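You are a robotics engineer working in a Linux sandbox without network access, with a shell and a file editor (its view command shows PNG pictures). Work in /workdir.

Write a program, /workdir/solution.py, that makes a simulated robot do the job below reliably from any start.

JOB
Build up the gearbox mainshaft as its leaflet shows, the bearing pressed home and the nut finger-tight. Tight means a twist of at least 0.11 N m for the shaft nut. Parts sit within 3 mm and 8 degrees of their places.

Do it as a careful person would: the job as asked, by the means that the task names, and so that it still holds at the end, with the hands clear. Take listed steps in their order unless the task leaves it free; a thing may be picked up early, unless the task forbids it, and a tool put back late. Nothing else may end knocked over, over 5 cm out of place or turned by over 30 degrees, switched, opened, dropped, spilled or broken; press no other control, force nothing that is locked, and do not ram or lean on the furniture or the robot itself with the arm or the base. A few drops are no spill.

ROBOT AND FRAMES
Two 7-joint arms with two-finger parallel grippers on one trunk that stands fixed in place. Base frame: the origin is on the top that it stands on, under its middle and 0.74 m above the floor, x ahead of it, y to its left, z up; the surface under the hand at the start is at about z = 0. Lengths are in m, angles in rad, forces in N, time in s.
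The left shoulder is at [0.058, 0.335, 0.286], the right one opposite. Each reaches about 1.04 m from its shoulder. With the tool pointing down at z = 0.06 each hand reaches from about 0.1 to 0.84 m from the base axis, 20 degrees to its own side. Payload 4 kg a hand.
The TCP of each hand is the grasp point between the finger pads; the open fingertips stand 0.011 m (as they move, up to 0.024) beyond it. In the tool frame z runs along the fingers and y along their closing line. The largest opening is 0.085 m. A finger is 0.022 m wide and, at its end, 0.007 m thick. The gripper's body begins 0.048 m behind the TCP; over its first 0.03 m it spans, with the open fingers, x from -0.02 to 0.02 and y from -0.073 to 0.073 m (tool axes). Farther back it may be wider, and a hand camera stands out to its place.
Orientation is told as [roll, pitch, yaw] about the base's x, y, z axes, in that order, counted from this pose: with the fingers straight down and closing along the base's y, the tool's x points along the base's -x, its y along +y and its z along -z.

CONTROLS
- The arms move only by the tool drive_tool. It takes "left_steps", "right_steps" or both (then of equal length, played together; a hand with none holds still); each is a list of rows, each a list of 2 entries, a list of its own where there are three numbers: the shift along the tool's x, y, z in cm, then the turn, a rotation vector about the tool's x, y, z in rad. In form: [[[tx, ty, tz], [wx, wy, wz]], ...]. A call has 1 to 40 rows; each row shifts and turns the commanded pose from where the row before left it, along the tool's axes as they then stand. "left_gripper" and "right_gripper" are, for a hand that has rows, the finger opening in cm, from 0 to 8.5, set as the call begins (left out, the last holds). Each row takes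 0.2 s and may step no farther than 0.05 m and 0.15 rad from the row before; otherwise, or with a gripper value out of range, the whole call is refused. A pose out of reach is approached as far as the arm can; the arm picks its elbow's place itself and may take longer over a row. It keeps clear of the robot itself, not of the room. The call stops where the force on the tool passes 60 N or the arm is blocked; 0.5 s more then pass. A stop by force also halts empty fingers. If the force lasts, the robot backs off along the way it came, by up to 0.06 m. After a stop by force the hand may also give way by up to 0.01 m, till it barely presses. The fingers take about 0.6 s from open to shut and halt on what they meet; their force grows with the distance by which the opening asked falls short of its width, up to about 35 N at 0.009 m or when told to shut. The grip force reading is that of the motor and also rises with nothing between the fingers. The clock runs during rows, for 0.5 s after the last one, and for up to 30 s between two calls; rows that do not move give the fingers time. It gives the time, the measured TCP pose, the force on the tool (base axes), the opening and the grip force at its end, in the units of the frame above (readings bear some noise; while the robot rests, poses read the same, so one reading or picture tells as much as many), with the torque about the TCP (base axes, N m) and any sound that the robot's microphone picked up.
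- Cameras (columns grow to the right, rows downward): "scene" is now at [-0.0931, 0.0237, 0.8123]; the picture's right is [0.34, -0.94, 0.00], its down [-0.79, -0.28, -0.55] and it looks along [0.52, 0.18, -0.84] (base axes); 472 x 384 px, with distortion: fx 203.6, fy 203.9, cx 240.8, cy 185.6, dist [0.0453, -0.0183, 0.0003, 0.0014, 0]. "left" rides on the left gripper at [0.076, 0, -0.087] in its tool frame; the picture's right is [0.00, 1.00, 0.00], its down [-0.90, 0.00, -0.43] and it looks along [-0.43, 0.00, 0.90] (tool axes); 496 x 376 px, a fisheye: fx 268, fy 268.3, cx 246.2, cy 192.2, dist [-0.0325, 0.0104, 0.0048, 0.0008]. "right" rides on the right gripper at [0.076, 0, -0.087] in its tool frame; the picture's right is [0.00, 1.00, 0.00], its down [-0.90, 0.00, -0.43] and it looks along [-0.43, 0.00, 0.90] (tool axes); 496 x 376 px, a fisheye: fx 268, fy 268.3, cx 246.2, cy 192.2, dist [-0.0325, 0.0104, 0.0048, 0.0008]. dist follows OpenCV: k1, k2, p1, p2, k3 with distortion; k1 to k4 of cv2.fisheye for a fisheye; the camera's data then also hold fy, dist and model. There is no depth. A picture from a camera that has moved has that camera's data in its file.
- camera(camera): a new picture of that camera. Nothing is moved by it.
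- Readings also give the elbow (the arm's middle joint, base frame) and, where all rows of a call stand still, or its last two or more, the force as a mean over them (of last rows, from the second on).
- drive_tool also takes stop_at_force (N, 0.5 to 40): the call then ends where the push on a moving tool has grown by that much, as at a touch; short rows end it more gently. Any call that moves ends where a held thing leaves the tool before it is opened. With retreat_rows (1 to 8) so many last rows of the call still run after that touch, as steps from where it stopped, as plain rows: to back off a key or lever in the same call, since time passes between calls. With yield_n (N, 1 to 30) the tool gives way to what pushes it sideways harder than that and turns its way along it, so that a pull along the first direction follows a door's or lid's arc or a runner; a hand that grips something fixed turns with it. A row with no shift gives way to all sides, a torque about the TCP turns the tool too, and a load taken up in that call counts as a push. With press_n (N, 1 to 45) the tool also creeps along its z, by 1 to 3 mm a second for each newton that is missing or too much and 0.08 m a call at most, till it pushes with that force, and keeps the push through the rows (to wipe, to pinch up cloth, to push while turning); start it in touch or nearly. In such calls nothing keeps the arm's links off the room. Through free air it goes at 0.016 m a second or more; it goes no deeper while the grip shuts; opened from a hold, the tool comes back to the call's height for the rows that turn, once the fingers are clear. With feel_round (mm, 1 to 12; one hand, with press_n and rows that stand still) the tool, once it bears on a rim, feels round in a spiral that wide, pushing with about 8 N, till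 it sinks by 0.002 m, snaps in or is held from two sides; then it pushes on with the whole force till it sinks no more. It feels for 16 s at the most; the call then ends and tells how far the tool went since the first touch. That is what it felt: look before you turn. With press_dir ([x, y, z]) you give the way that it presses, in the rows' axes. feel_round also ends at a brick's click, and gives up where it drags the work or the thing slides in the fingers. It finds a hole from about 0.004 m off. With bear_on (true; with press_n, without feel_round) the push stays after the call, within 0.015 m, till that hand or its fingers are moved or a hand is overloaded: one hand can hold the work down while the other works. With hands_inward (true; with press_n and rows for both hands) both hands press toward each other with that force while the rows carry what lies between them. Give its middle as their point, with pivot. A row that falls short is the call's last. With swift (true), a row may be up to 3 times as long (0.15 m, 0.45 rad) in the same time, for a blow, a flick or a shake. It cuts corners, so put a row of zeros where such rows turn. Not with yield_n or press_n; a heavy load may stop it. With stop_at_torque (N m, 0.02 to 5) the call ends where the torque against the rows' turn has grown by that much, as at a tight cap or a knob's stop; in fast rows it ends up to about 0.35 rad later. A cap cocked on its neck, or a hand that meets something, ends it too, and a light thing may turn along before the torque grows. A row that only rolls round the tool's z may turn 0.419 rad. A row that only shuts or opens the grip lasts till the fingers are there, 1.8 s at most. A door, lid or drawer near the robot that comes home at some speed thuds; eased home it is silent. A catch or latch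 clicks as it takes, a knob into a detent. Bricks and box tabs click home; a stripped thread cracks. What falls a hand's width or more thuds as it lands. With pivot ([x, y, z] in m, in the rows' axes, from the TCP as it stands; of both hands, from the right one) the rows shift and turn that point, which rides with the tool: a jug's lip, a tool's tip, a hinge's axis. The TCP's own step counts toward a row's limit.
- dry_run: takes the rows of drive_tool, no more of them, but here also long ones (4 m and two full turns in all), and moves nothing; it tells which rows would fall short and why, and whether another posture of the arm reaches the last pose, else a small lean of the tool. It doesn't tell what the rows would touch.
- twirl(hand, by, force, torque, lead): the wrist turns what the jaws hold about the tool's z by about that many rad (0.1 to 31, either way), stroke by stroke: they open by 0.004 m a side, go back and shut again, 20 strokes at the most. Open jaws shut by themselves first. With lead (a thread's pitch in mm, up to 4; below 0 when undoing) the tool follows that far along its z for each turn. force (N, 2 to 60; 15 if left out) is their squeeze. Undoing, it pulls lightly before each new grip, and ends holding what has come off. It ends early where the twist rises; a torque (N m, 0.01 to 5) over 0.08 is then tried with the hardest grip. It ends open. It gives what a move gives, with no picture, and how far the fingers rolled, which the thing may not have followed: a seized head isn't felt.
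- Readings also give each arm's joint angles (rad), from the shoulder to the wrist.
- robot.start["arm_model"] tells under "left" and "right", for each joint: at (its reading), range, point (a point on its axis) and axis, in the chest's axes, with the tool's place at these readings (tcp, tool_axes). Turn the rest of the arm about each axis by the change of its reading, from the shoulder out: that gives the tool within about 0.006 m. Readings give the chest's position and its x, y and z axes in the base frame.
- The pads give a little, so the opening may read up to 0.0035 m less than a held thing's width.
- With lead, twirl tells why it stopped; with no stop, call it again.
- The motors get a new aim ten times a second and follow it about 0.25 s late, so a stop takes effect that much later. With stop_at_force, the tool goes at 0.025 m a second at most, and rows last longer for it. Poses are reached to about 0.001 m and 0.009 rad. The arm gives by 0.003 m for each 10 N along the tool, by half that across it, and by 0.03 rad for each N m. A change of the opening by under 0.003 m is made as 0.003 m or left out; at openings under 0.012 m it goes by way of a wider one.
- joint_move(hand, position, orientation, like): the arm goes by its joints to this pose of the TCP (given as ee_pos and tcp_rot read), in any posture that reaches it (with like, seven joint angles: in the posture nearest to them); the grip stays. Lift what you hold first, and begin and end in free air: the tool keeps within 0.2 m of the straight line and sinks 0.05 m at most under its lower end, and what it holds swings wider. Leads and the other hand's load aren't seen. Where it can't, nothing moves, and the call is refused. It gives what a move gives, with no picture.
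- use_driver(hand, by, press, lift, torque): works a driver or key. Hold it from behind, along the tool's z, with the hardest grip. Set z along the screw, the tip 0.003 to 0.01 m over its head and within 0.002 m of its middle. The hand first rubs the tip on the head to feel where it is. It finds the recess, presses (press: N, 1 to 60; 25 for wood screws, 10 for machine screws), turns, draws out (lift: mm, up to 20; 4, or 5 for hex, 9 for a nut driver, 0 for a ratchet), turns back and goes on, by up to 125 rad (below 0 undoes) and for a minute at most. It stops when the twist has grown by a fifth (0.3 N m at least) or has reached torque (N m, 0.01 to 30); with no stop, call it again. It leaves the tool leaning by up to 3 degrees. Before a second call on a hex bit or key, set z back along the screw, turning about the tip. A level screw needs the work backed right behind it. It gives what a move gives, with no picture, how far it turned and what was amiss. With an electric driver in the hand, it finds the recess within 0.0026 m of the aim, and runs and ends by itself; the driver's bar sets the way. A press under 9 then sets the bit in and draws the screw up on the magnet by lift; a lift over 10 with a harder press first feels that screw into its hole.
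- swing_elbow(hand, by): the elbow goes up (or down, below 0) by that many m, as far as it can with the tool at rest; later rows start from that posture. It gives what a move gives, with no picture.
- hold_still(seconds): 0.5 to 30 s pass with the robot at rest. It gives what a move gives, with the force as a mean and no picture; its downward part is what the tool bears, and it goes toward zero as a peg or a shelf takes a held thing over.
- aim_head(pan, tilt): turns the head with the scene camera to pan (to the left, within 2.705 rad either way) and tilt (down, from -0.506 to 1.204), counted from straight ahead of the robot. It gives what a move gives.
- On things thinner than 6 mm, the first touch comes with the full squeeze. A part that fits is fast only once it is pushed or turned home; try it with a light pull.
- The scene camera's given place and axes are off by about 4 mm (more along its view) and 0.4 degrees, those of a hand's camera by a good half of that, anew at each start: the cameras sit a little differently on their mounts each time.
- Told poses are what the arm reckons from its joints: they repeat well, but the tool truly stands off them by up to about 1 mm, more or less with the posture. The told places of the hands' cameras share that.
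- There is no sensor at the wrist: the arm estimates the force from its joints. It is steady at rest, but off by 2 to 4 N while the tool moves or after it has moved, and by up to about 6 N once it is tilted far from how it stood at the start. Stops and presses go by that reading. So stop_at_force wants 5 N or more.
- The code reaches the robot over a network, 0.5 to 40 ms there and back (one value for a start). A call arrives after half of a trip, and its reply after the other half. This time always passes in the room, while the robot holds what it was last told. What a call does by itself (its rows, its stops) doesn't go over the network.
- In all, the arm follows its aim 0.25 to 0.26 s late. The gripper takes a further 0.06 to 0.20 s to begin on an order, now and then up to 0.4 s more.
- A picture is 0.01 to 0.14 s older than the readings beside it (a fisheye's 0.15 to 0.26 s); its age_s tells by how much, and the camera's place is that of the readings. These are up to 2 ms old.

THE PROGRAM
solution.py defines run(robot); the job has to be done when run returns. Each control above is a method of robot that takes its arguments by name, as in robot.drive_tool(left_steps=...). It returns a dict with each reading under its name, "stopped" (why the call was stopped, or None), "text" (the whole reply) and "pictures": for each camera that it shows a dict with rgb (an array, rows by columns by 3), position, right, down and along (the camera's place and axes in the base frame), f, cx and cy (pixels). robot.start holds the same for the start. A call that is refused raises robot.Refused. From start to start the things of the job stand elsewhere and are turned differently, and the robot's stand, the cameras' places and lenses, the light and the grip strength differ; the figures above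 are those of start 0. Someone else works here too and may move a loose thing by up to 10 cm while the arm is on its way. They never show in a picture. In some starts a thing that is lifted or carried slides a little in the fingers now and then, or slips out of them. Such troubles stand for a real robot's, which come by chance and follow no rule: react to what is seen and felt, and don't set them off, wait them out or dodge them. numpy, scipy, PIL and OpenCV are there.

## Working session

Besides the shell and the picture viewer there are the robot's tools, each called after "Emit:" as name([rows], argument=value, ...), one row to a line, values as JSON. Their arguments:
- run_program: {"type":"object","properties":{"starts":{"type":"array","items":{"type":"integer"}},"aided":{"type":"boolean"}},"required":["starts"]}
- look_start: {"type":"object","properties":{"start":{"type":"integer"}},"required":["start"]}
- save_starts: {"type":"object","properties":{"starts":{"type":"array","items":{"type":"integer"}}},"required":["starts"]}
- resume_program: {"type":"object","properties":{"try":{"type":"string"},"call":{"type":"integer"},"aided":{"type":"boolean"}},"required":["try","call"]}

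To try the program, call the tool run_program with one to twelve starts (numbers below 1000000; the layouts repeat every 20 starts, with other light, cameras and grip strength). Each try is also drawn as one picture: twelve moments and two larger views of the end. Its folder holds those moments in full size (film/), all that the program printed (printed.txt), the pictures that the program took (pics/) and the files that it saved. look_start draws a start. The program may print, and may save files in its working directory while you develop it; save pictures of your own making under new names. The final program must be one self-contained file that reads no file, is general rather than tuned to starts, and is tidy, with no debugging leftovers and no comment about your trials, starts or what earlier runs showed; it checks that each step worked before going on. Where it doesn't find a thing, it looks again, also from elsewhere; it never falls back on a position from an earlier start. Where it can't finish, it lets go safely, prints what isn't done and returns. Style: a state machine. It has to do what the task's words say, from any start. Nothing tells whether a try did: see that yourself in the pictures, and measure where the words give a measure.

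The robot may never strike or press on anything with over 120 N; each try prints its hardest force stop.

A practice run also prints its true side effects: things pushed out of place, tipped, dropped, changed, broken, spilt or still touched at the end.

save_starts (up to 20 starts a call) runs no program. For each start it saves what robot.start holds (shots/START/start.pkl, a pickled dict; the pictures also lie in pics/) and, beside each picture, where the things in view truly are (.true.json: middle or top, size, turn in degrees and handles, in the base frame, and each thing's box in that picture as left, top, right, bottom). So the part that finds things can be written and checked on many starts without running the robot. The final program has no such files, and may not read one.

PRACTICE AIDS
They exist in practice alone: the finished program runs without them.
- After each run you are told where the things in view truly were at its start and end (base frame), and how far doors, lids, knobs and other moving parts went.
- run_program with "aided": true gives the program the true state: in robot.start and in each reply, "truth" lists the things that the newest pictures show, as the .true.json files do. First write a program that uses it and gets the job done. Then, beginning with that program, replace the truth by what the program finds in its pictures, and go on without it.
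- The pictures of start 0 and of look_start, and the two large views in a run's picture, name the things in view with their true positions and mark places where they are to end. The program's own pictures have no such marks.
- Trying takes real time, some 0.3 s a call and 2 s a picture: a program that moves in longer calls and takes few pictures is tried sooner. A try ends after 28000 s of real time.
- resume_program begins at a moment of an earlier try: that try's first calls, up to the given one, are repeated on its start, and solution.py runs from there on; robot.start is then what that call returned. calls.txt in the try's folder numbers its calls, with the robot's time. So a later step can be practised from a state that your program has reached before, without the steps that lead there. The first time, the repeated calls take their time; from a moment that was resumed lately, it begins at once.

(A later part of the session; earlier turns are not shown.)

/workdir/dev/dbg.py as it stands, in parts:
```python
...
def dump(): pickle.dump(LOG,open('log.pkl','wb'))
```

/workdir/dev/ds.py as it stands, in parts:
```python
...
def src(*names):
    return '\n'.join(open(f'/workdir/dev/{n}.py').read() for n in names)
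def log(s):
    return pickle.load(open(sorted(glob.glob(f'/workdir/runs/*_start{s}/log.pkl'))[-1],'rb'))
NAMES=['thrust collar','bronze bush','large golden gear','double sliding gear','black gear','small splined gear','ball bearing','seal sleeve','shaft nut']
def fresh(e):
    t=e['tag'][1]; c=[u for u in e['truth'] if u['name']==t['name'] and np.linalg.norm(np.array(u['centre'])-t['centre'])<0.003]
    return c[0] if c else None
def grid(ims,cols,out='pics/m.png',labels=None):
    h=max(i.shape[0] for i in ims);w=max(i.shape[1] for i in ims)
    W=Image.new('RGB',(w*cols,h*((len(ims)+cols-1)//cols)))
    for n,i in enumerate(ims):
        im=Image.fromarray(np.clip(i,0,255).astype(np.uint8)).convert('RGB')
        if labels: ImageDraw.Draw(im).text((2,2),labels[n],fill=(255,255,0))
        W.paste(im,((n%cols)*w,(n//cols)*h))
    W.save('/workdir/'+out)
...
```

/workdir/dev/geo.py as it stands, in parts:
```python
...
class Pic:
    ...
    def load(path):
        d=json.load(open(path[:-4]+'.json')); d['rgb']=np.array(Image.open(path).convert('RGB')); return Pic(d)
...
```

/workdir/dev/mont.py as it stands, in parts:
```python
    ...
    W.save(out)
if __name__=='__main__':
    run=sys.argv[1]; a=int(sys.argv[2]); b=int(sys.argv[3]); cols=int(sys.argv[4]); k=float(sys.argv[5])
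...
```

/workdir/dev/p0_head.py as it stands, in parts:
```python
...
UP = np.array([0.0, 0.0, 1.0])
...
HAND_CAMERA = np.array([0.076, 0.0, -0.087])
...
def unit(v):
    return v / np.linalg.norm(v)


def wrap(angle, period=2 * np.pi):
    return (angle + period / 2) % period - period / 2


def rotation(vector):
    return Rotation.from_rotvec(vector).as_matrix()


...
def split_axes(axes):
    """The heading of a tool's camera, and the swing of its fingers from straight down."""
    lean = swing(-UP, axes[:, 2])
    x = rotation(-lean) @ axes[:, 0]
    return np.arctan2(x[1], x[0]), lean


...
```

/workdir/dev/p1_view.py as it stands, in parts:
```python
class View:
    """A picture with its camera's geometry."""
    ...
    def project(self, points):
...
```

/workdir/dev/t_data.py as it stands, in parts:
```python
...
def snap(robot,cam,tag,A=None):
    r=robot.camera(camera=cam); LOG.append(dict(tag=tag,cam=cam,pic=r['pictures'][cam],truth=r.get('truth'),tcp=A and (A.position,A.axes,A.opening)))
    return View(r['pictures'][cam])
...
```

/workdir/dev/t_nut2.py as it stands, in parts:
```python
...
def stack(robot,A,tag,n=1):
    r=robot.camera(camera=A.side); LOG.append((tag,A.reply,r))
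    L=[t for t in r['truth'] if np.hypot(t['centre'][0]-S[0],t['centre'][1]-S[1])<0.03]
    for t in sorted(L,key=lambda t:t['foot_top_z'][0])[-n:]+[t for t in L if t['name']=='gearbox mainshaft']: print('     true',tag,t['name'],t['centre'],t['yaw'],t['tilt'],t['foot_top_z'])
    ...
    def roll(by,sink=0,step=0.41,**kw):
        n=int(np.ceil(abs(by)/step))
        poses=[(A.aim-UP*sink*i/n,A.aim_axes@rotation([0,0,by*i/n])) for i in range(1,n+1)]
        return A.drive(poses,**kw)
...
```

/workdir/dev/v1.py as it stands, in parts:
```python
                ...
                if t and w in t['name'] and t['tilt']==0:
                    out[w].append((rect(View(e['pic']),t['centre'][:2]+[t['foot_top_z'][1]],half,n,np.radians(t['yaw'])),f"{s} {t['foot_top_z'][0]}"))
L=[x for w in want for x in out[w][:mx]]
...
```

View /workdir/pics/m.png

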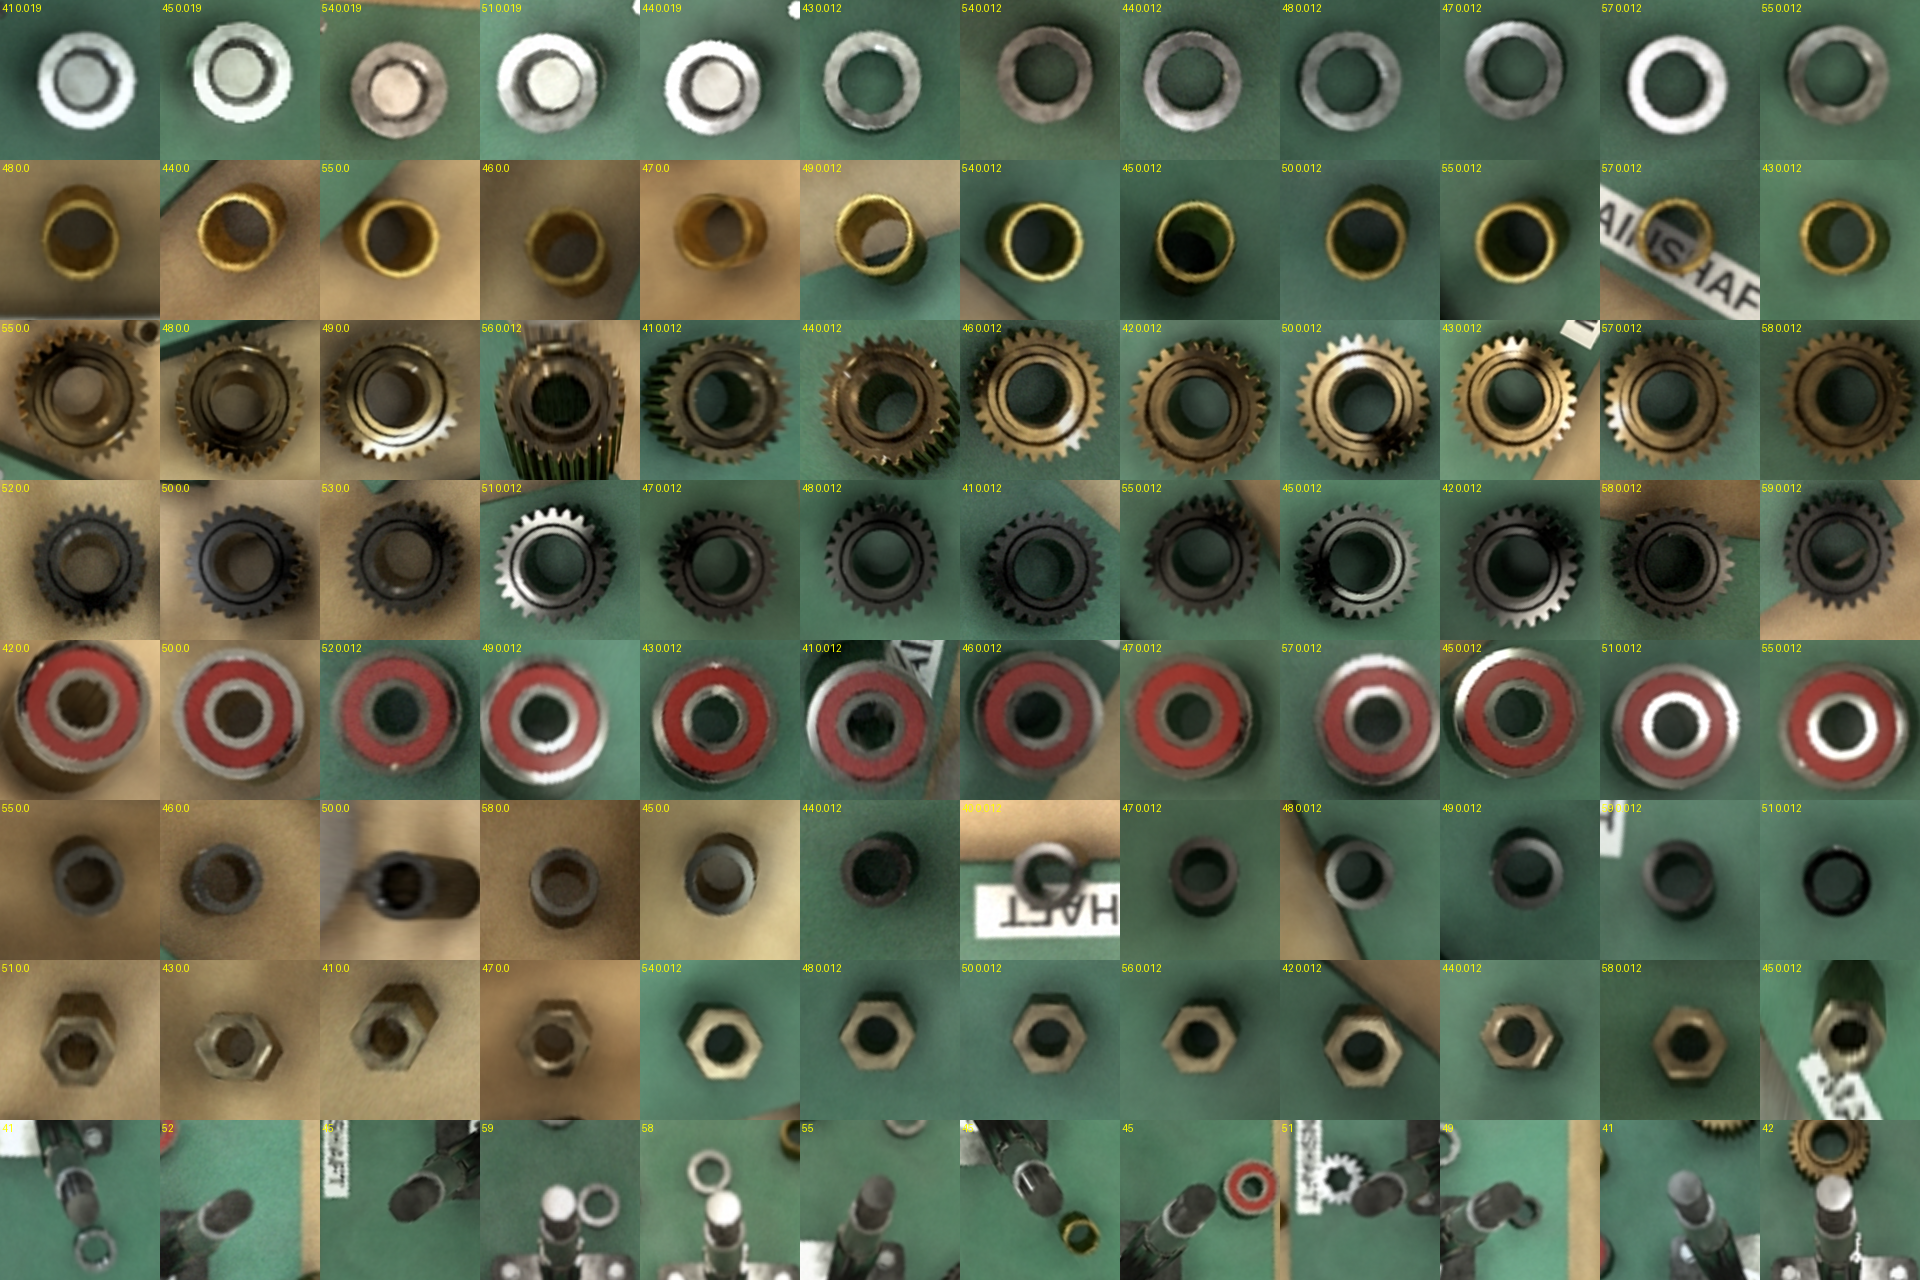

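```bash
cd /workdir/dev; cat > x1.py <<'E'
from ds import *
exec(src('p0_head','p1_view'))
from scipy.optimize import least_squares
def edges(v):
    if not hasattr(v,'E'):
        im=cv2.resize(np.sqrt(v.rgb+8),None,fx=2,fy=2,interpolation=cv2.INTER_CUBIC)
        im=cv2.GaussianBlur(im,(0,0),1.0)
        gx,gy=cv2.Sobel(im,cv2.CV_32F,1,0),cv2.Sobel(im,cv2.CV_32F,0,1)
        xx,yy,xy=(gx*gx).sum(2),(gy*gy).sum(2),(gx*gy).sum(2)
        E=xx+yy; norm=0.3*E+cv2.GaussianBlur(E,(0,0),4)+6*np.median(E[::4,::4])
        v.E=np.dstack([xx-yy,2*xy])/norm[...,None]
        v.Ec=cv2.GaussianBlur(v.E,(0,0),2)
    return v.E
def outline(r,z=0,n=64):
    a=np.arange(n)*2*np.pi/n; r=r(a) if callable(r) else r+0*a
    return np.stack([r*np.cos(a),r*np.sin(a),z+0*a],-1)*1e-3
spl=lambda a:np.where(np.cos(6*a)>0,10.3,8.8)
hexa=lambda a:11/np.cos(wrap(a-np.pi/6,np.pi/3))
SH={'thrust collar':[outline(16),outline(10.7)],'bronze bush':[outline(13),outline(10.7)],'large golden gear':[outline(13.5),outline(20)],'black gear':[outline(13.5)],
'double sliding gear':[outline(spl,n=144),outline(14.5)],'small splined gear':[outline(spl,n=144),outline(lambda a:17+2*np.cos(16*a),n=160)],'ball bearing':[outline(7.5),outline(10.7),outline(18),outline(21)],'seal sleeve':[outline(11.5),outline(7.75)],'shaft nut':[outline(hexa,n=72),outline(6)]}
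def score(v,outs,C,R,coarse=False):
    edges(v); tot=0
    for o in outs:
        uv=(v.project(C[:,None,:]+o@R.T)*2+0.5).astype(np.float32)
        t=np.roll(uv,1,1)-np.roll(uv,-1,1); t2=(t*t).sum(-1)
        f=cv2.remap(v.Ec if coarse else v.E,uv[...,0].copy(),uv[...,1].copy(),cv2.INTER_LINEAR)
        tot=tot+((f[...,0]*(t[...,1]**2-t[...,0]**2)-2*f[...,1]*t[...,0]*t[...,1])/t2).mean(1)
    return tot/len(outs)
def fit2(v,outs,c,R,half=0.008):
    for h,st in((half,0.0005),(0.0008,0.0002),(0.0002,0.00005)):
        g=np.arange(-h,h+1e-9,st); C=c+np.stack(np.meshgrid(g,g,[0]),-1).reshape(-1,3)
        s=score(v,outs,C,R); c=C[s.argmax()]
    return c,s.max()
def corrected(e,x):
    v=View(e['pic']); T=e['tcp'][1]
    v.origin=v.origin+T@x[:3]; v.axes=rotation(T@x[3:])@v.axes; return v
TOP={'thrust collar':.003,'bronze bush':.0075,'large golden gear':.007,'black gear':.007,'double sliding gear':.017,'small splined gear':.007,'ball bearing':.0055,'seal sleeve':.005,'shaft nut':.0055}
if __name__=='__main__':
  cal={}
  for s in range(40,60):
    L=log(s); obs={'left':[],'right':[]}
    for e in L:
        if e['tag'][0] in('hover','top','hover2'):
            ts=[fresh(e)]
        elif e['tag']=='survey': ts=[t for t in e['truth'] if t['name'] in NAMES and np.linalg.norm(np.array(t['centre'][:2])-e['tcp'][0][:2])<0.17]
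        else: continue
        v=View(e['pic'])
        for t in ts:
            if not t or t['tilt']: continue
            P=np.r_[t['centre'][:2],t['foot_top_z'][1]]
            c,sc=fit2(v,SH[t['name']],P,rotation(UP*np.radians(t['yaw'])))
            if sc>0.35: obs[e['cam']].append((e,P,v.project(c),e['tag']=='survey'))
    for cam,O in obs.items():
        if len(O)<3: continue
        def res(x):
            r=[]
            for e,P,uv,far in O:
                v=corrected(dict(pic=dict(e['pic'],rgb=np.zeros((1,1,3))),tcp=e['tcp']),x); r.append((v.project(P)-uv)*np.linalg.norm(P-v.origin)/0.268)
            return np.r_[np.ravel(r),x[:3]/0.003*0.5,x[3:]/0.005*0.5]
        f=least_squares(res,np.zeros(6),loss='soft_l1',f_scale=0.5,x_scale=1e-3); r=np.linalg.norm(f.fun[:-6].reshape(-1,2),axis=1); far=np.array([o[3] for o in O])
        cal[s,cam]=f.x; print(s,cam[0],len(O),(f.x[:3]*1e3).round(1),np.degrees(f.x[3:]).round(2),'near',np.percentile(r[~far],[50,90]).round(2) if (~far).any() else '','far',np.percentile(r[far],[50,90]).round(2) if far.any() else '')
  pickle.dump(cal,open('cal.pkl','wb'))
E
time python x1.py
```

```text
40 l 34 [ 2.9 -2.4 -3.5] [ 0.06 -0.98  0.02] near [2.39 3.39] far [1.   2.57]
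40 r 20 [-3.  -0.8 -0.4] [-0.14  0.02 -0.13] near [0.7  1.09] far [0.45 0.98]
41 l 30 [ 3.7  1.3 -1. ] [-0.11 -0.3  -0.1 ] near [1.49 1.99] far [0.77 2.01]
41 r 17 [0.3 3.  0.9] [-0.25 -0.02 -0.18] near [0.53 0.85] far [0.93 0.96]
42 l 33 [-1.4 -2.1  5.8] [-0.17  0.23 -0.06] near [1.47 1.89] far [0.57 1.31]
42 r 21 [0.1 0.9 0. ] [-0.19 -0.02 -0.  ] near [0.39 0.62] far [0.5  1.05]
43 l 26 [ 4.9  1.2 -5.7] [-0.1  -0.36 -0.05] near [1.07 2.14] far [0.33 0.65]
43 r 21 [ 0.2 -3.  -0.9] [-0.31  0.09 -0.26] near [0.88 1.33] far [0.6  1.48]
44 l 30 [-0.5  1.4 -0.5] [-0.12 -0.04 -0.3 ] near [1.02 1.98] far [0.69 2.37]
44 r 17 [ 5.3 -0.7 -4.1] [-0.2   0.06 -0.09] near [0.74 1.25] far [0.33 0.36]
45 l 40 [-1.5 -1.4  2.2] [-0.13 -0.13  0.44] near [1.34 1.78] far [0.52 1.09]
45 r 5 [-0.9  0.3  5.9] [-0.17  0.22 -0.12] near  far [0.89 2.34]
46 l 29 [-4.8 -0.3  3.2] [-0.01 -0.11  0.16] near [0.96 2.23] far [0.62 1.08]
46 r 19 [-1.3 -0.4  1. ] [ 0.02 -0.    0.12] near [0.92 1.64] far [0.33 0.47]
47 l 16 [ 0.2  2.7 -0. ] [-0.16 -0.33 -0.02] near [1.38 2.68] far [0.34 0.62]
47 r 35 [ 3.1  1.  -2.5] [-0.18  0.23  0.01] near [1.03 1.74] far [0.82 1.38]
48 l 22 [-1.3  0.6  2.4] [-0.11 -0.33 -0.21] near [1.16 2.06] far [0.46 1.06]
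48 r 26 [ 1.4 -0.6 -0.8] [ 0.23 -0.29 -0.21] near [0.71 1.54] far [0.83 1.22]
49 l 31 [-3.9 -4.1  3.4] [ 0.18  0.03 -0.21] near [1.17 2.43] far [0.6  1.33]
49 r 13 [1.7 0.2 1.6] [-0.22 -0.05  0.14] near [0.45 0.7 ] far [0.18 0.18]
50 l 45 [-1.3 -0.2  2.4] [ 0.07 -0.24  0.24] near [1.78 2.84] far [0.57 1.16]
51 l 28 [ 0.1  1.2 -2.3] [ 0.22 -0.33  0.18] near [0.71 2.17] far [0.51 1.61]
51 r 22 [ 1.2 -0.7  1.9] [-0.64 -0.01 -0.  ] near [1.44 1.86] far [0.47 1.09]
52 l 40 [-1.   2.1 -0.2] [ 0.08  0.22 -0.13] near [1.2  2.21] far [0.55 1.68]
52 r 4 [-1.1  1.2 -0.1] [ 0.29 -0.11  0.02] near [0.24 0.24] far [0.25 0.44]
53 l 30 [ 3.7  3.5 -1.6] [ 0.16 -0.28  0.18] near [0.76 1.32] far [0.32 0.78]
53 r 20 [ 0.3  0.  -0.9] [ 0.06 -0.19 -0.08] near [0.68 1.1 ] far [0.21 0.31]
54 l 31 [ 0.6  1.6 -3.5] [ 0.21 -0.24 -0.1 ] near [1.65 2.04] far [0.48 0.98]
54 r 17 [ 0.  -0.8  3.2] [-0.22 -0.09 -0.39] near [0.77 1.02] far [0.3 0.5]
55 l 50 [-1.1 -2.   1.2] [-0.27  0.05 -0.14] near [1.24 2.29] far [0.45 1.58]
56 l 33 [ 0.3  0.  -0.5] [ 0.09  0.15 -0.06] near [0.93 1.26] far [0.65 2.63]
56 r 24 [ 1.6  0.1 -2.5] [-0.24  0.07 -0.01] near [0.94 1.71] far [0.32 1.34]
57 l 37 [-1.   2.7  0.8] [-0.32 -0.32  0.18] near [1.61 2.56] far [0.67 1.8 ]
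57 r 10 [-0.2 -1.1 -2.4] [ 0.03 -0.03 -0.2 ] near [0.46 0.79] far 
58 l 31 [-3.3  0.8  1.5] [ 0.08  0.17 -0.08] near [1.38 2.39] far [0.68 1.3 ]
58 r 17 [-0.5  2.3 -1.5] [ 0.11 -0.01 -0.06] near [1.15 1.36] far [0.54 1.12]
59 l 18 [-1.8 -0.6 -2.6] [-0.08 -0.21  0.1 ] near [1.53 2.03] far [0.88 2.11]
59 r 35 [-1.   0.5  2. ] [-0.02  0.05  0.1 ] near [0.86 1.29] far [0.52 0.82]
real	1m29.391s
user	1m22.177s
sys	0m8.703s
```

```bash
cd /workdir/dev; cat > x2.py <<'E'
from x1 import *
OBS={}
for s in range(40,60):
    L=log(s)
    for e in L:
        if e['tag'][0] in('hover','top','hover2'): ts=[fresh(e)]
        elif e['tag']=='survey': ts=[t for t in e['truth'] if t['name'] in NAMES and np.linalg.norm(np.array(t['centre'][:2])-e['tcp'][0][:2])<0.17]
        else: continue
        v=View(e['pic'])
        for t in ts:
            if not t or t['tilt']: continue
            P=np.r_[t['centre'][:2],t['foot_top_z'][1]]
            c,sc=fit2(v,SH[t['name']],P,rotation(UP*np.radians(t['yaw'])),0.01)
            if sc>0.35: OBS.setdefault((s,e['cam']),[]).append((dict(pic=dict(e['pic'],rgb=np.zeros((1,1,3))),tcp=e['tcp'],tag=e['tag'] if e['tag']=='survey' else e['tag'][0]),P,c,t,sc))
pickle.dump(OBS,open('obs.pkl','wb'))
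E
python x2.py; cat > x3.py <<'E'
from x1 import *
OBS=pickle.load(open('obs.pkl','rb'))
for (s,cam),O in OBS.items():
    if len(O)<20: continue
    def res(x):
        r=[]
        for e,P,c,t,sc in O:
            v0=View(e['pic']); d=unit(c-v0.origin); T=e['tcp'][1]
            o=v0.origin+T@x[:3]+x[6:9]; d=rotation(T@x[3:6])@d
            r.append(((o+d*(P[2]-o[2])/d[2])-P)[:2]*1e3)
        return np.r_[np.ravel(r),x[:3]/0.003*0.4,x[3:6]/0.005*0.4,x[6:]/0.001*0.4]
    f=least_squares(res,np.zeros(9),loss='soft_l1',f_scale=0.5,x_scale=1e-3); R=f.fun[:-9].reshape(-1,2); r=np.linalg.norm(R,axis=1); far=np.array([o[0]['tag']=='survey' for o in O])
    print(s,cam[0],len(O),(f.x[:3]*1e3).round(1),np.degrees(f.x[3:6]).round(2),(f.x[6:]*1e3).round(1),'near',np.percentile(r[~far],[50,90]).round(2),'far',np.percentile(r[far],[50,90]).round(2))
    if (s,cam)==(50,'left'):
        for o,rr in zip(O,R):
            if o[0]['tag']!='survey': print('     ',o[0]['tag'],o[3]['name'][:6],o[1],round(split_axes(o[0]['tcp'][1])[0],1),rr.round(1),round(o[4],2))
E
python x3.py
```

```text
40 r 20 [-2.7 -1.2 -0.5] [-0.21 -0.08 -0.19] [0.4 0.1 0. ] near [0.53 1.01] far [0.34 0.92]
40 l 34 [ 0.3 -3.9 -4.3] [-0.51 -0.7  -0.12] [ 0.7  2.6 -0.5] near [1.05 1.37] far [0.97 2.31]
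41 l 30 [ 3.8  1.6 -0.2] [ 0.03 -0.11 -0.08] [-1.4 -0.7  1. ] near [0.39 0.65] far [0.83 2.17]
42 r 21 [ 0.1  1.2 -0.2] [-0.13  0.05 -0.01] [-0.4 -0.1  0. ] near [0.12 0.31] far [0.52 1.12]
42 l 33 [-1.3 -1.5  6.8] [-0.22  0.04 -0.09] [1.  0.9 0.1] near [0.69 1.28] far [0.64 1.28]
43 r 21 [ 1.5 -2.1 -0.7] [-0.02 -0.14 -0.24] [ 0.2 -1.1  0.1] near [0.33 1.04] far [0.67 1.48]
43 l 26 [ 4.4  1.2 -6.8] [-0.02 -0.07 -0.03] [-1.1 -0.6  0.4] near [0.84 1.34] far [0.51 0.62]
44 l 30 [-0.1  0.1  0.7] [-0.27 -0.27 -0.32] [ 1.1 -0.2  0.9] near [0.77 1.16] far [0.74 2.47]
45 l 40 [-1.4 -1.   2. ] [-0.12  0.08  0.44] [-1.4  0.3  0.2] near [0.56 0.81] far [0.5  1.12]
46 l 29 [-4.4 -0.3  3.2] [ 0.12 -0.2   0.18] [ 0.2 -0.9 -0.3] near [0.39 1.75] far [0.59 1.02]
47 r 35 [ 3.4  0.6 -1.9] [-0.21  0.03  0.01] [ 0.9 -0.2  0.1] near [0.67 1.28] far [0.79 1.44]
48 r 26 [ 1.3 -0.5 -1. ] [ 0.16 -0.28 -0.23] [-0.1  0.6 -0.1] near [0.59 1.18] far [0.91 1.21]
48 l 22 [-2.5  0.6  2.2] [ 0.1  -0.21 -0.22] [ 0.3 -1.4 -0.2] near [0.39 0.86] far [0.56 0.94]
49 l 31 [-4.4 -3.4  3.3] [ 0.01 -0.04 -0.22] [ 1.   1.8 -0. ] near [0.42 0.87] far [0.63 1.36]
50 l 45 [-0.6 -0.3  1.5] [-0.1  -0.1   0.23] [-1.7  1.  -0.7] near [0.56 1.21] far [0.6 1.2]
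      hover thrust [0.46  0.485 0.025] 2.1 [-0.4 -0.1] 0.84
      top thrust [0.46  0.485 0.025] 2.1 [-0.9  0.5] 0.9
      hover2 thrust [0.46  0.485 0.025] -0.0 [-0.3  0.7] 0.9
      hover thrust [0.418 0.423 0.018] -0.5 [-0.3  0.3] 1.18
      top thrust [0.418 0.423 0.018] -0.5 [-0.4  0.7] 1.06
      hover2 thrust [0.418 0.423 0.018] -2.1 [-0.4 -0.5] 1.1
      hover large  [0.346 0.404 0.026] -1.0 [1.2 1.2] 0.61
      top large  [0.346 0.404 0.026] -1.0 [-1.4 -1.6] 0.65
      hover2 large  [0.346 0.404 0.026] 0.5 [ 0.7 -1.3] 0.62
      hover bronze [0.432 0.349 0.027] 0.5 [-0.1  0.4] 1.13
      hover2 bronze [0.432 0.349 0.027] -1.1 [-0.1  0.8] 1.21
      hover bronze [0.297 0.341 0.027] 1.6 [ 0.  -0.1] 1.15
      hover2 bronze [0.297 0.341 0.027] -0.0 [0.  0.1] 1.13
      hover seal s [0.14  0.316 0.01 ] -0.0 [-0.1 -0.5] 0.94
      hover ball b [0.527 0.284 0.011] -2.6 [0.3 0.4] 0.96
      hover2 ball b [0.527 0.284 0.011] 1.0 [-0.2  0.3] 0.81
      hover shaft  [0.349 0.113 0.023] 0.5 [ 0.6 -0.5] 1.09
      top shaft  [0.349 0.113 0.023] 0.5 [-0.2 -1. ] 0.71
      hover2 shaft  [0.349 0.113 0.023] -1.0 [ 0.6 -0.7] 0.92
      hover small  [0.527 0.106 0.014] -2.6 [0.5 0.4] 1.02
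      hover2 small  [0.527 0.106 0.014] -1.1 [0.  0.1] 1.07
      hover thrust [0.375 0.055 0.018] -1.1 [ 0.6 -0.1] 1.15
      top thrust [0.375 0.055 0.018] -1.1 [ 0.1 -0.9] 1.04
      hover2 thrust [0.375 0.055 0.018] 0.5 [ 0.3 -0.4] 1.08
      hover thrust [0.46  0.015 0.025] 0.5 [ 0.2 -0.2] 0.83
      hover2 thrust [0.46  0.015 0.025] -1.1 [0.1 0.5] 1.16
      hover black  [ 0.521 -0.055  0.014] -0.0 [0.3 0.3] 1.02
      hover2 black  [ 0.521 -0.055  0.014] -2.1 [-0.1 -0.3] 1.05
51 r 22 [ 0.7 -1.3  2.1] [-0.47  0.04  0.03] [ 0.2 -1.8  0.2] near [0.43 0.95] far [0.46 1.07]
51 l 28 [ 0.7 -0.4 -2.5] [ 0.01 -0.16  0.14] [-1.6 -0.   0.3] near [0.32 0.62] far [0.51 1.67]
52 l 40 [-1.8  1.9 -0.8] [ 0.04  0.09 -0.14] [ 1.6 -0.  -1.2] near [0.54 1.02] far [0.63 1.77]
53 r 20 [ 0.7  0.  -1.8] [-0.   -0.14 -0.05] [-0.6  0.1  0.2] near [0.51 0.96] far [0.24 0.43]
53 l 30 [ 2.9  3.4 -1.1] [ 0.02 -0.11  0.16] [-0.3  0.9  0.8] near [0.49 0.88] far [0.35 0.88]
54 l 31 [-0.3  0.5 -3.2] [-0.16 -0.23 -0.13] [0.9 1.5 0.5] near [0.48 0.98] far [0.41 1.06]
55 l 50 [-0.3 -1.2  0.6] [ 0.02  0.02 -0.08] [-0.5 -1.3 -0.6] near [0.42 0.83] far [0.42 1.56]
56 r 24 [ 2.2  0.2 -3.3] [-0.41  0.03 -0.01] [-0.2  1.   0.3] near [0.42 1.36] far [0.28 1.31]
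56 l 33 [ 1.  -0.5  0.7] [ 0.1  -0.08 -0.04] [ 0.8 -0.6  1.1] near [0.51 0.88] far [0.64 2.71]
57 l 37 [0.1 3.1 0.3] [-0.13 -0.24  0.21] [-1.6 -0.8 -0. ] near [0.45 1.63] far [0.72 1.75]
58 l 31 [-3.   1.   1.6] [-0.12  0.14 -0.05] [-0.   1.5 -0.2] near [0.5  0.98] far [0.62 1.33]
59 r 35 [-0.8  0.5  2.2] [ 0.08 -0.02  0.09] [ 0.3 -0.6 -0.2] near [0.68 1.11] far [0.59 0.84]
```

```bash
cd /workdir/dev; cat > x4.py <<'E'
from x1 import *
ims=[]
for s,k in ((42,2),(50,4),(55,3),(47,1)):
    e=log(s)[k]; v=View(e['pic']); P,T,op=e['tcp']
    im=cv2.resize(v.rgb[220:330,110:390],None,fx=3.4,fy=3.4,interpolation=cv2.INTER_CUBIC); im=255*(np.clip(im,0,255)/255)**0.7
    for sg in(-1,1):
        o=np.array([[11,49.5,-4],[11,49.5,11],[11,42.5,11],[-11,42.5,11],[-11,42.5,-26]])*[1,sg,1]*1e-3
        uv=(v.project(P+o@T.T)-[110,220]+0.5)*3.4-0.5
        cv2.polylines(im,[np.round(uv*16).astype(np.int32)],False,(255,0,0),1,cv2.LINE_AA,4)
    ims.append(im); print((v.origin-P)@T,op)
grid(ims,2)
E
python x4.py
```

```text
[ 0.0763  0.0006 -0.0878] 0.0853
[ 0.0765  0.0016 -0.087 ] 0.0853
[ 0.0762 -0.0009 -0.0871] 0.0851
[ 0.075  -0.0002 -0.0879] 0.0853
```

View /workdir/pics/m.png

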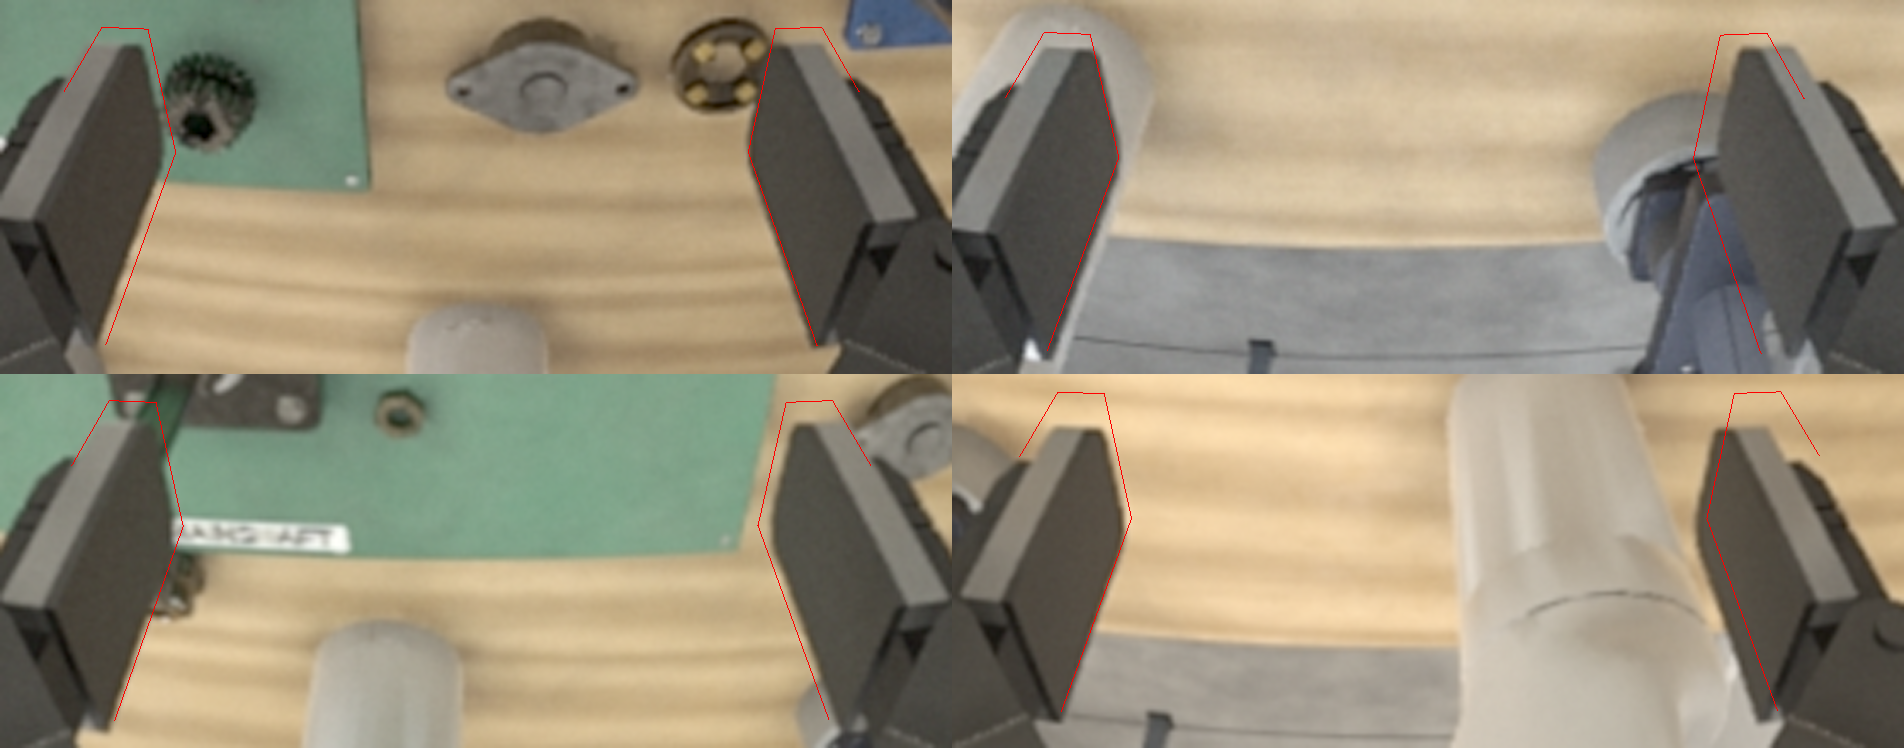

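```bash
cd /workdir/dev; cat > x5.py <<'E'
from x1 import *
from scipy.optimize import minimize
OBS=pickle.load(open('obs.pkl','rb'))
def poly(c,step=1.0):
    c=np.array(c,float); return np.vstack([np.linspace(a,b,max(3,int(np.linalg.norm(b-a)/step)))[1:-1] for a,b in zip(c,c[1:])])
def segs(m):
    w,zt,g,th=m
    S=[]
    for sg in(-1,1):
        c=np.array([[w,g+th,zt-10],[w,g+th,zt],[w,g,zt],[-w,g,zt],[-w,g,zt-25]])*[1,sg,1]
        S+=[np.linspace(a,b,12)[1:-1] for a,b in zip(c,c[1:])]
    return np.array(S)*1e-3
def fscore(v,P,T,S,D,coarse):
    uv=(v.project(P+(S[None]-D[:,None,None,:])@T.T)*2+0.5).astype(np.float32)
    t=np.gradient(uv,axis=2).reshape(len(D),-1,2); uv=uv.reshape(len(D),-1,2); t2=(t*t).sum(-1)
    f=cv2.remap(v.Ec if coarse else v.E,uv[...,0].copy(),uv[...,1].copy(),cv2.INTER_LINEAR)
    return ((f[...,0]*(t[...,1]**2-t[...,0]**2)-2*f[...,1]*t[...,0]*t[...,1])/t2).mean(1)
def fitd(v,P,T,S):
    c=np.zeros(3)
    for h,st,co in((0.010,0.001,1),(0.0015,0.0003,0),(0.0004,0.0001,0)):
        g=np.arange(-h,h+1e-9,st); D=c+np.stack(np.meshgrid(g,g,g),-1).reshape(-1,3)
        s=fscore(v,P,T,S,D,co); c=D[s.argmax()]
    return c,s.max()
if __name__=='__main__':
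  V={}
  for s in range(40,60):
    L=log(s)
    for cam in('left','right'):
        E=[e for e in L if e['cam']==cam]
        if len(E)<4: continue
        rel=np.array([(np.array(e['pic']['position'])-e['tcp'][0])@e['tcp'][1] for e in E])
        e=E[0]; v=View(dict(e['pic'],rgb=np.mean([e['pic']['rgb'] for e in E[:6]],0))); edges(v); V[s,cam]=(v,e['tcp'][0],e['tcp'][1])
        if s<43: print(rel.mean(0),rel.std(0))
  pickle.dump({k:(v.rgb,) for k,(v,_,_) in V.items()},open('fing.pkl','wb'))
  for m in ([11,8,42.5,7],[11,8,42.5,6.5],[11,8,42.5,7.5],[10,8,42.5,7],[12,8,42.5,7],[11,8,43.5,7],[11,8,41.5,7]):
    print(m,np.mean([fitd(*V[k],segs(m))[1] for k in list(V)[:10]]))
  m=[11,8,42.5,7]; D={k:fitd(*V[k],segs(m))[0] for k in V}; print('mean',np.mean(list(D.values()),0),np.std(list(D.values()),0))
  pickle.dump(D,open('fd.pkl','wb'))
E
python x5.py; cat > x6.py <<'E'
from x1 import *
OBS=pickle.load(open('obs.pkl','rb')); D=pickle.load(open('fd.pkl','rb'))
K=[k for k in OBS if k in D and len(OBS[k])>=15]
pre={}
for k in K:
    o=[]
    for e,P,c,t,sc in OBS[k]:
        if e['tag']=='survey' or 'golden' in t['name']: continue
        v0=View(e['pic']); o.append((v0.origin,unit(c-v0.origin),e['tcp'][1],P))
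    if len(o)>5: pre[k]=[np.array(a) for a in zip(*o)]
def res(x,use=1):
    r=[]
    for k,(o,d,T,P) in pre.items():
        o=o+T@(use*D[k]+x); q=((o+d*((P[:,2]-o[:,2])/d[:,2])[:,None])-P)[:,:2]*1e3; r.append(q-np.median(q,0))
    return np.vstack(r).ravel()
for use in(0,1):
    f=least_squares(res,np.zeros(3),loss='soft_l1',f_scale=0.5,x_scale=1e-3,args=(use,)); print(use,f.x,np.percentile(np.linalg.norm(f.fun.reshape(-1,2),axis=1),[50,90,99]))
E
python x6.py
```

```text
[ 0.076  -0.0006 -0.0872] [0.0007 0.0007 0.0002]
[ 0.0757 -0.0002 -0.0876] [0.0004 0.0005 0.0002]
[ 0.0765 -0.     -0.0873] [0.0008 0.0011 0.0003]
[ 0.0754 -0.0004 -0.0877] [0.0006 0.0004 0.0001]
[ 0.0755  0.0005 -0.0872] [0.0011 0.0009 0.0002]
[ 0.0759  0.0003 -0.0877] [0.0006 0.0003 0.0001]
[11, 8, 42.5, 7] 0.82134837
[11, 8, 42.5, 6.5] 0.89843976
[11, 8, 42.5, 7.5] 0.80845964
[10, 8, 42.5, 7] 1.023827
[12, 8, 42.5, 7] 0.6625713
[11, 8, 43.5, 7] 0.9255198
[11, 8, 41.5, 7] 0.7278569
mean [ 0.0002  0.0001 -0.0012] [0.002  0.0018 0.0028]
0 [-0.0005  0.0002  0.0009] [1.4278 3.8568 6.0233]
1 [-0.0005  0.0002  0.0014] [1.1049 2.5888 3.9313]
```

```bash
cd /workdir/dev; python - <<'E'
from x1 import *
for s,cam in((42,'left'),(50,'left'),(47,'right')):
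    E=[e for e in log(s) if e['cam']==cam]
    A=np.vstack([np.c_[e['tcp'][1],np.eye(3)] for e in E]); y=np.concatenate([np.array(e['pic']['position'])-e['tcp'][0] for e in E])
    x=np.linalg.lstsq(A,y,rcond=None)[0]; print(s,x*1e3,((A@x-y).reshape(-1,3)*1e3).std(0))
    if s==50:
      for e in E[:26]:
        v=View(e['pic']); P,T,_=e['tcp']
        print(str(e['tag'] if e['tag']=='survey' else e['tag'][0]),P,round(split_axes(T)[0],2),((v.origin-P)@T-HAND_CAMERA)*1e3,((v.origin-P)-T@HAND_CAMERA)*1e3,(T.T@v.axes[:,2]),(T.T@v.axes[:,0]),e['pic']['age_s'])
E
```

```text
42 [ 75.7033  -0.0286 -86.34    -1.0999  -1.0006   0.84  ] [0.186  0.1524 0.19  ]
50 [ 75.7215  -0.0144 -86.5228   0.7082  -1.4115   0.6546] [0.1527 0.1429 0.1646]
survey [0.4916 0.146  0.2903] -0.0 [ 0.6023  1.378  -0.    ] [ 0.6001 -1.379   0.    ] [-0.4291  0.0015  0.9033] [-0.0002  1.     -0.0018] 0.192
survey [0.2621 0.1463 0.2895] -0.0 [0.5023 1.5522 0.0029] [ 0.4998 -1.553   0.0002] [-0.4285  0.0011  0.9035] [ 0.0004  1.     -0.0011] 0.176
survey [0.2618 0.3657 0.2893] -0.0 [ 0.3025  1.4785 -0.1   ] [ 0.3001 -1.479   0.1   ] [-0.4291  0.0025  0.9032] [ 0.0008  1.     -0.0023] 0.192
survey [0.4924 0.3661 0.2902] -0.0 [0.6023 1.378  0.    ] [ 0.6001 -1.379  -0.    ] [-0.4294  0.0018  0.9031] [ 0.0006  1.     -0.0018] 0.186
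survey [0.4921 0.5856 0.2894] -0.0 [ 0.3274  1.2782 -0.4528] [ 0.3262 -1.2787  0.4522] [-0.4283  0.0014  0.9036] [ 0.0003  1.     -0.0014] 0.18
survey [0.2623 0.5852 0.2891] -0.0 [ 0.402   1.1783 -0.3   ] [ 0.4001 -1.179   0.3   ] [-0.4297  0.0015  0.903 ] [ 0.0005  1.     -0.0014] 0.163
tip [0.3648 0.2501 0.2469] -2.47 [-0.1661 -1.4324 -0.0279] [ 1.0166 -1.0227  0.0284] [-0.431  -0.002   0.9023] [0.0004 1.     0.0024] 0.19
tip [0.3649 0.2503 0.2465] -0.97 [1.1709 0.2813 0.0546] [ 0.4292 -1.1252 -0.0517] [-0.4281 -0.0011  0.9037] [0.0001 1.     0.0013] 0.174
tip [0.3647 0.2502 0.2468] 0.53 [-0.2011  1.7055 -0.0486] [ 0.6848 -1.5749  0.0482] [-0.4299  0.0016  0.9029] [-0.      1.     -0.0018] 0.191
tip [0.3648 0.2496 0.2466] 2.02 [-1.6697 -0.0167 -0.1   ] [ 0.7169 -1.508   0.1   ] [-0.4327  0.0005  0.9015] [ 0.0007  1.     -0.0002] 0.174
tip2 [0.3395 0.1783 0.2467] 1.23 [-1.4784  1.2569 -0.4   ] [ 0.6825 -1.8165  0.4   ] [-0.4313  0.0015  0.9022] [-0.0007  1.     -0.002 ] 0.191
tip2 [0.3796 0.2914 0.2261] 1.23 [-1.3314  0.779  -0.1   ] [ 0.2825 -1.5165  0.1   ] [-0.4311  0.0017  0.9023] [-0.0004  1.     -0.002 ] 0.185
tip2 [0.365  0.25   0.3004] 1.23 [-1.2976  0.8731 -0.4   ] [ 0.3825 -1.5165  0.4   ] [-0.4307  0.0023  0.9025] [ 0.0002  1.     -0.0025] 0.168
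hover [0.4607 0.4842 0.075 ] 2.09 [-2.1006 -0.1008 -0.2479] [ 0.9523 -1.8745  0.2523] [-0.4317  0.0017  0.902 ] [ 0.0014  1.     -0.0012] 0.188
top [0.4956 0.4236 0.0751] 2.09 [-1.8152 -0.4978 -0.1992] [ 0.4663 -1.8234  0.2002] [-0.4331  0.0019  0.9013] [ 0.0012  1.     -0.0015] 0.172
hover2 [0.461  0.4846 0.0754] -0.0 [ 0.4683  1.3779 -0.0772] [ 0.4631 -1.3799  0.0731] [-0.4289  0.0016  0.9034] [ 0.0005  1.     -0.0015] 0.166
hover [0.518  0.4458 0.0928] 0.52 [-0.4759  1.6721 -0.3968] [ 0.4168 -1.6871  0.4002] [-0.4295  0.0016  0.9031] [ 0.0007  1.     -0.0015] 0.176
top [0.4575 0.4107 0.0936] 0.52 [-0.2022  1.498  -0.1458] [ 0.5679 -1.4006  0.1483] [-0.43    0.0014  0.9028] [ 0.0004  1.     -0.0013] 0.169
hover2 [0.519  0.4456 0.0934] -1.05 [ 1.4108 -0.0669  0.0543] [ 0.7593 -1.191  -0.0517] [-0.4293 -0.0001  0.9032] [0.001  1.     0.0006] 0.163
hover [0.418  0.4228 0.0685] -0.53 [ 0.9463  0.918  -0.5   ] [ 0.358  -1.2688  0.5   ] [-0.4277  0.0016  0.9039] [ 0.0004  1.     -0.0015] 0.183
top [0.3576 0.4581 0.069 ] -0.53 [0.8606 0.8948 0.1516] [ 0.2959 -1.2057 -0.1517] [-0.4281  0.0018  0.9037] [ 0.0007  1.     -0.0016] 0.177
hover2 [0.4187 0.423  0.0684] -2.09 [ 0.5473 -1.5759 -0.5013] [ 1.0881 -1.2628  0.5054] [-0.4289 -0.0013  0.9033] [0.0002 1.     0.0015] 0.18
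hover [0.3471 0.4036 0.0762] -1.05 [ 1.1754  0.2008 -0.3458] [ 0.413  -1.1179  0.3482] [-0.429  -0.0001  0.9033] [0.0005 1.     0.0003] 0.191
top [0.3113 0.4646 0.0764] -1.05 [ 1.3115  0.087  -0.0456] [ 0.5787 -1.1801  0.0482] [-0.4281 -0.0007  0.9037] [0.0004 1.     0.001 ] 0.184
hover2 [0.3466 0.4049 0.0767] 0.52 [-0.1279  1.7709 -0.1451] [ 0.7679 -1.6006  0.1483] [-0.4307  0.0017  0.9025] [ 0.0005  1.     -0.0017] 0.188
hover [0.4326 0.3491 0.0773] 0.52 [-0.3503  1.7824 -0.2966] [ 0.5789 -1.7212  0.3002] [-0.4296  0.0016  0.903 ] [ 0.0005  1.     -0.0016] 0.175
47 [ 75.7365   0.0353 -71.5775  -0.8612   0.0679  16.1987] [0.144  0.1398 0.1342]
```

```bash
cd /workdir/dev; cat > x7.py <<'E'
from x5 import *
MA=np.array([[0,1,0],[-0.9026,0,-0.4305],[-0.4305,0,0.9026]]).T
def mounted(e,d=np.zeros(3)):
    v=View(e['pic']); P,T,_=e['tcp']; v.origin=P+T@(HAND_CAMERA+d); v.axes=T@MA; return v
if __name__=='__main__':
  F=pickle.load(open('fing.pkl','rb')); V={}
  for (s,cam),(rgb,) in F.items():
    e=OBS[s,cam][0][0] if (s,cam) in OBS else None
    if e is None: continue
    v=mounted(dict(e,pic=dict(e['pic'],rgb=rgb))); edges(v); V[s,cam]=(v,e['tcp'][0],e['tcp'][1])
  def q(m): return -np.mean([fitd(*V[k],segs([m[0],8,42.5,m[1]]))[1] for k in list(V)[:10]])
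  for m in([9,7],[9.5,7],[10,7],[10,6.5],[9.5,6.5],[9.5,6],[10,6]): print(m,q(m))
  pre={}
  for k in V:
    o=[]
    for e,P,c,t,sc in OBS[k]:
        if e['tag']=='survey' or 'golden' in t['name']: continue
        v0=View(e['pic']); T=e['tcp'][1]; o.append((e['tcp'][0]+T@HAND_CAMERA,T@MA@v0.axes.T@unit(c-v0.origin),T,P))
    if len(o)>8: pre[k]=[np.array(a) for a in zip(*o)]
  for m in([11,8,42.5,7],[9.7,8,42.5,6.5]):
   D={k:fitd(*V[k],segs(m))[0] for k in V}; print('mean',np.mean(list(D.values()),0),np.std(list(D.values()),0))
   def res(x,use=1,off=1):
    r=[]
    for k,(o,d,T,P) in pre.items():
        o=o+T@(use*D[k]+x); q=((o+d*((P[:,2]-o[:,2])/d[:,2])[:,None])-P)[:,:2]*1e3; r.append(q-off*np.median(q,0))
    return np.vstack(r).ravel()
   for use,off in((0,1),(1,1),(1,0)):
    f=least_squares(res,np.zeros(3),loss='soft_l1',f_scale=0.5,x_scale=1e-3,args=(use,off)); print(use,off,f.x,np.percentile(np.linalg.norm(f.fun.reshape(-1,2),axis=1),[50,90,99]))
E
python x7.py
```

```text
[9, 7] -0.87481433
[9.5, 7] -1.0097594
[10, 7] -1.0237881
[10, 6.5] -0.96388274
[9.5, 6.5] -0.99763906
[9.5, 6] -0.9941014
[10, 6] -0.95719135
mean [-0.      0.0002 -0.0016] [0.002  0.0015 0.0029]
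0 1 [-0.0007  0.0002  0.0005] [1.4389 3.8294 6.0986]
1 1 [-0.0004  0.0001  0.0006] [0.7434 1.5457 2.5324]
1 0 [-0.0005  0.0001  0.0011] [0.8979 1.8927 3.7414]
mean [ 0.0003  0.0002 -0.002 ] [0.0021 0.0015 0.0026]
0 1 [-0.0007  0.0002  0.0005] [1.4389 3.8294 6.0986]
1 1 [-0.0007  0.      0.0015] [0.5445 1.2157 1.9369]
1 0 [-0.0007  0.0001  0.0015] [0.7268 1.3858 3.9997]
```

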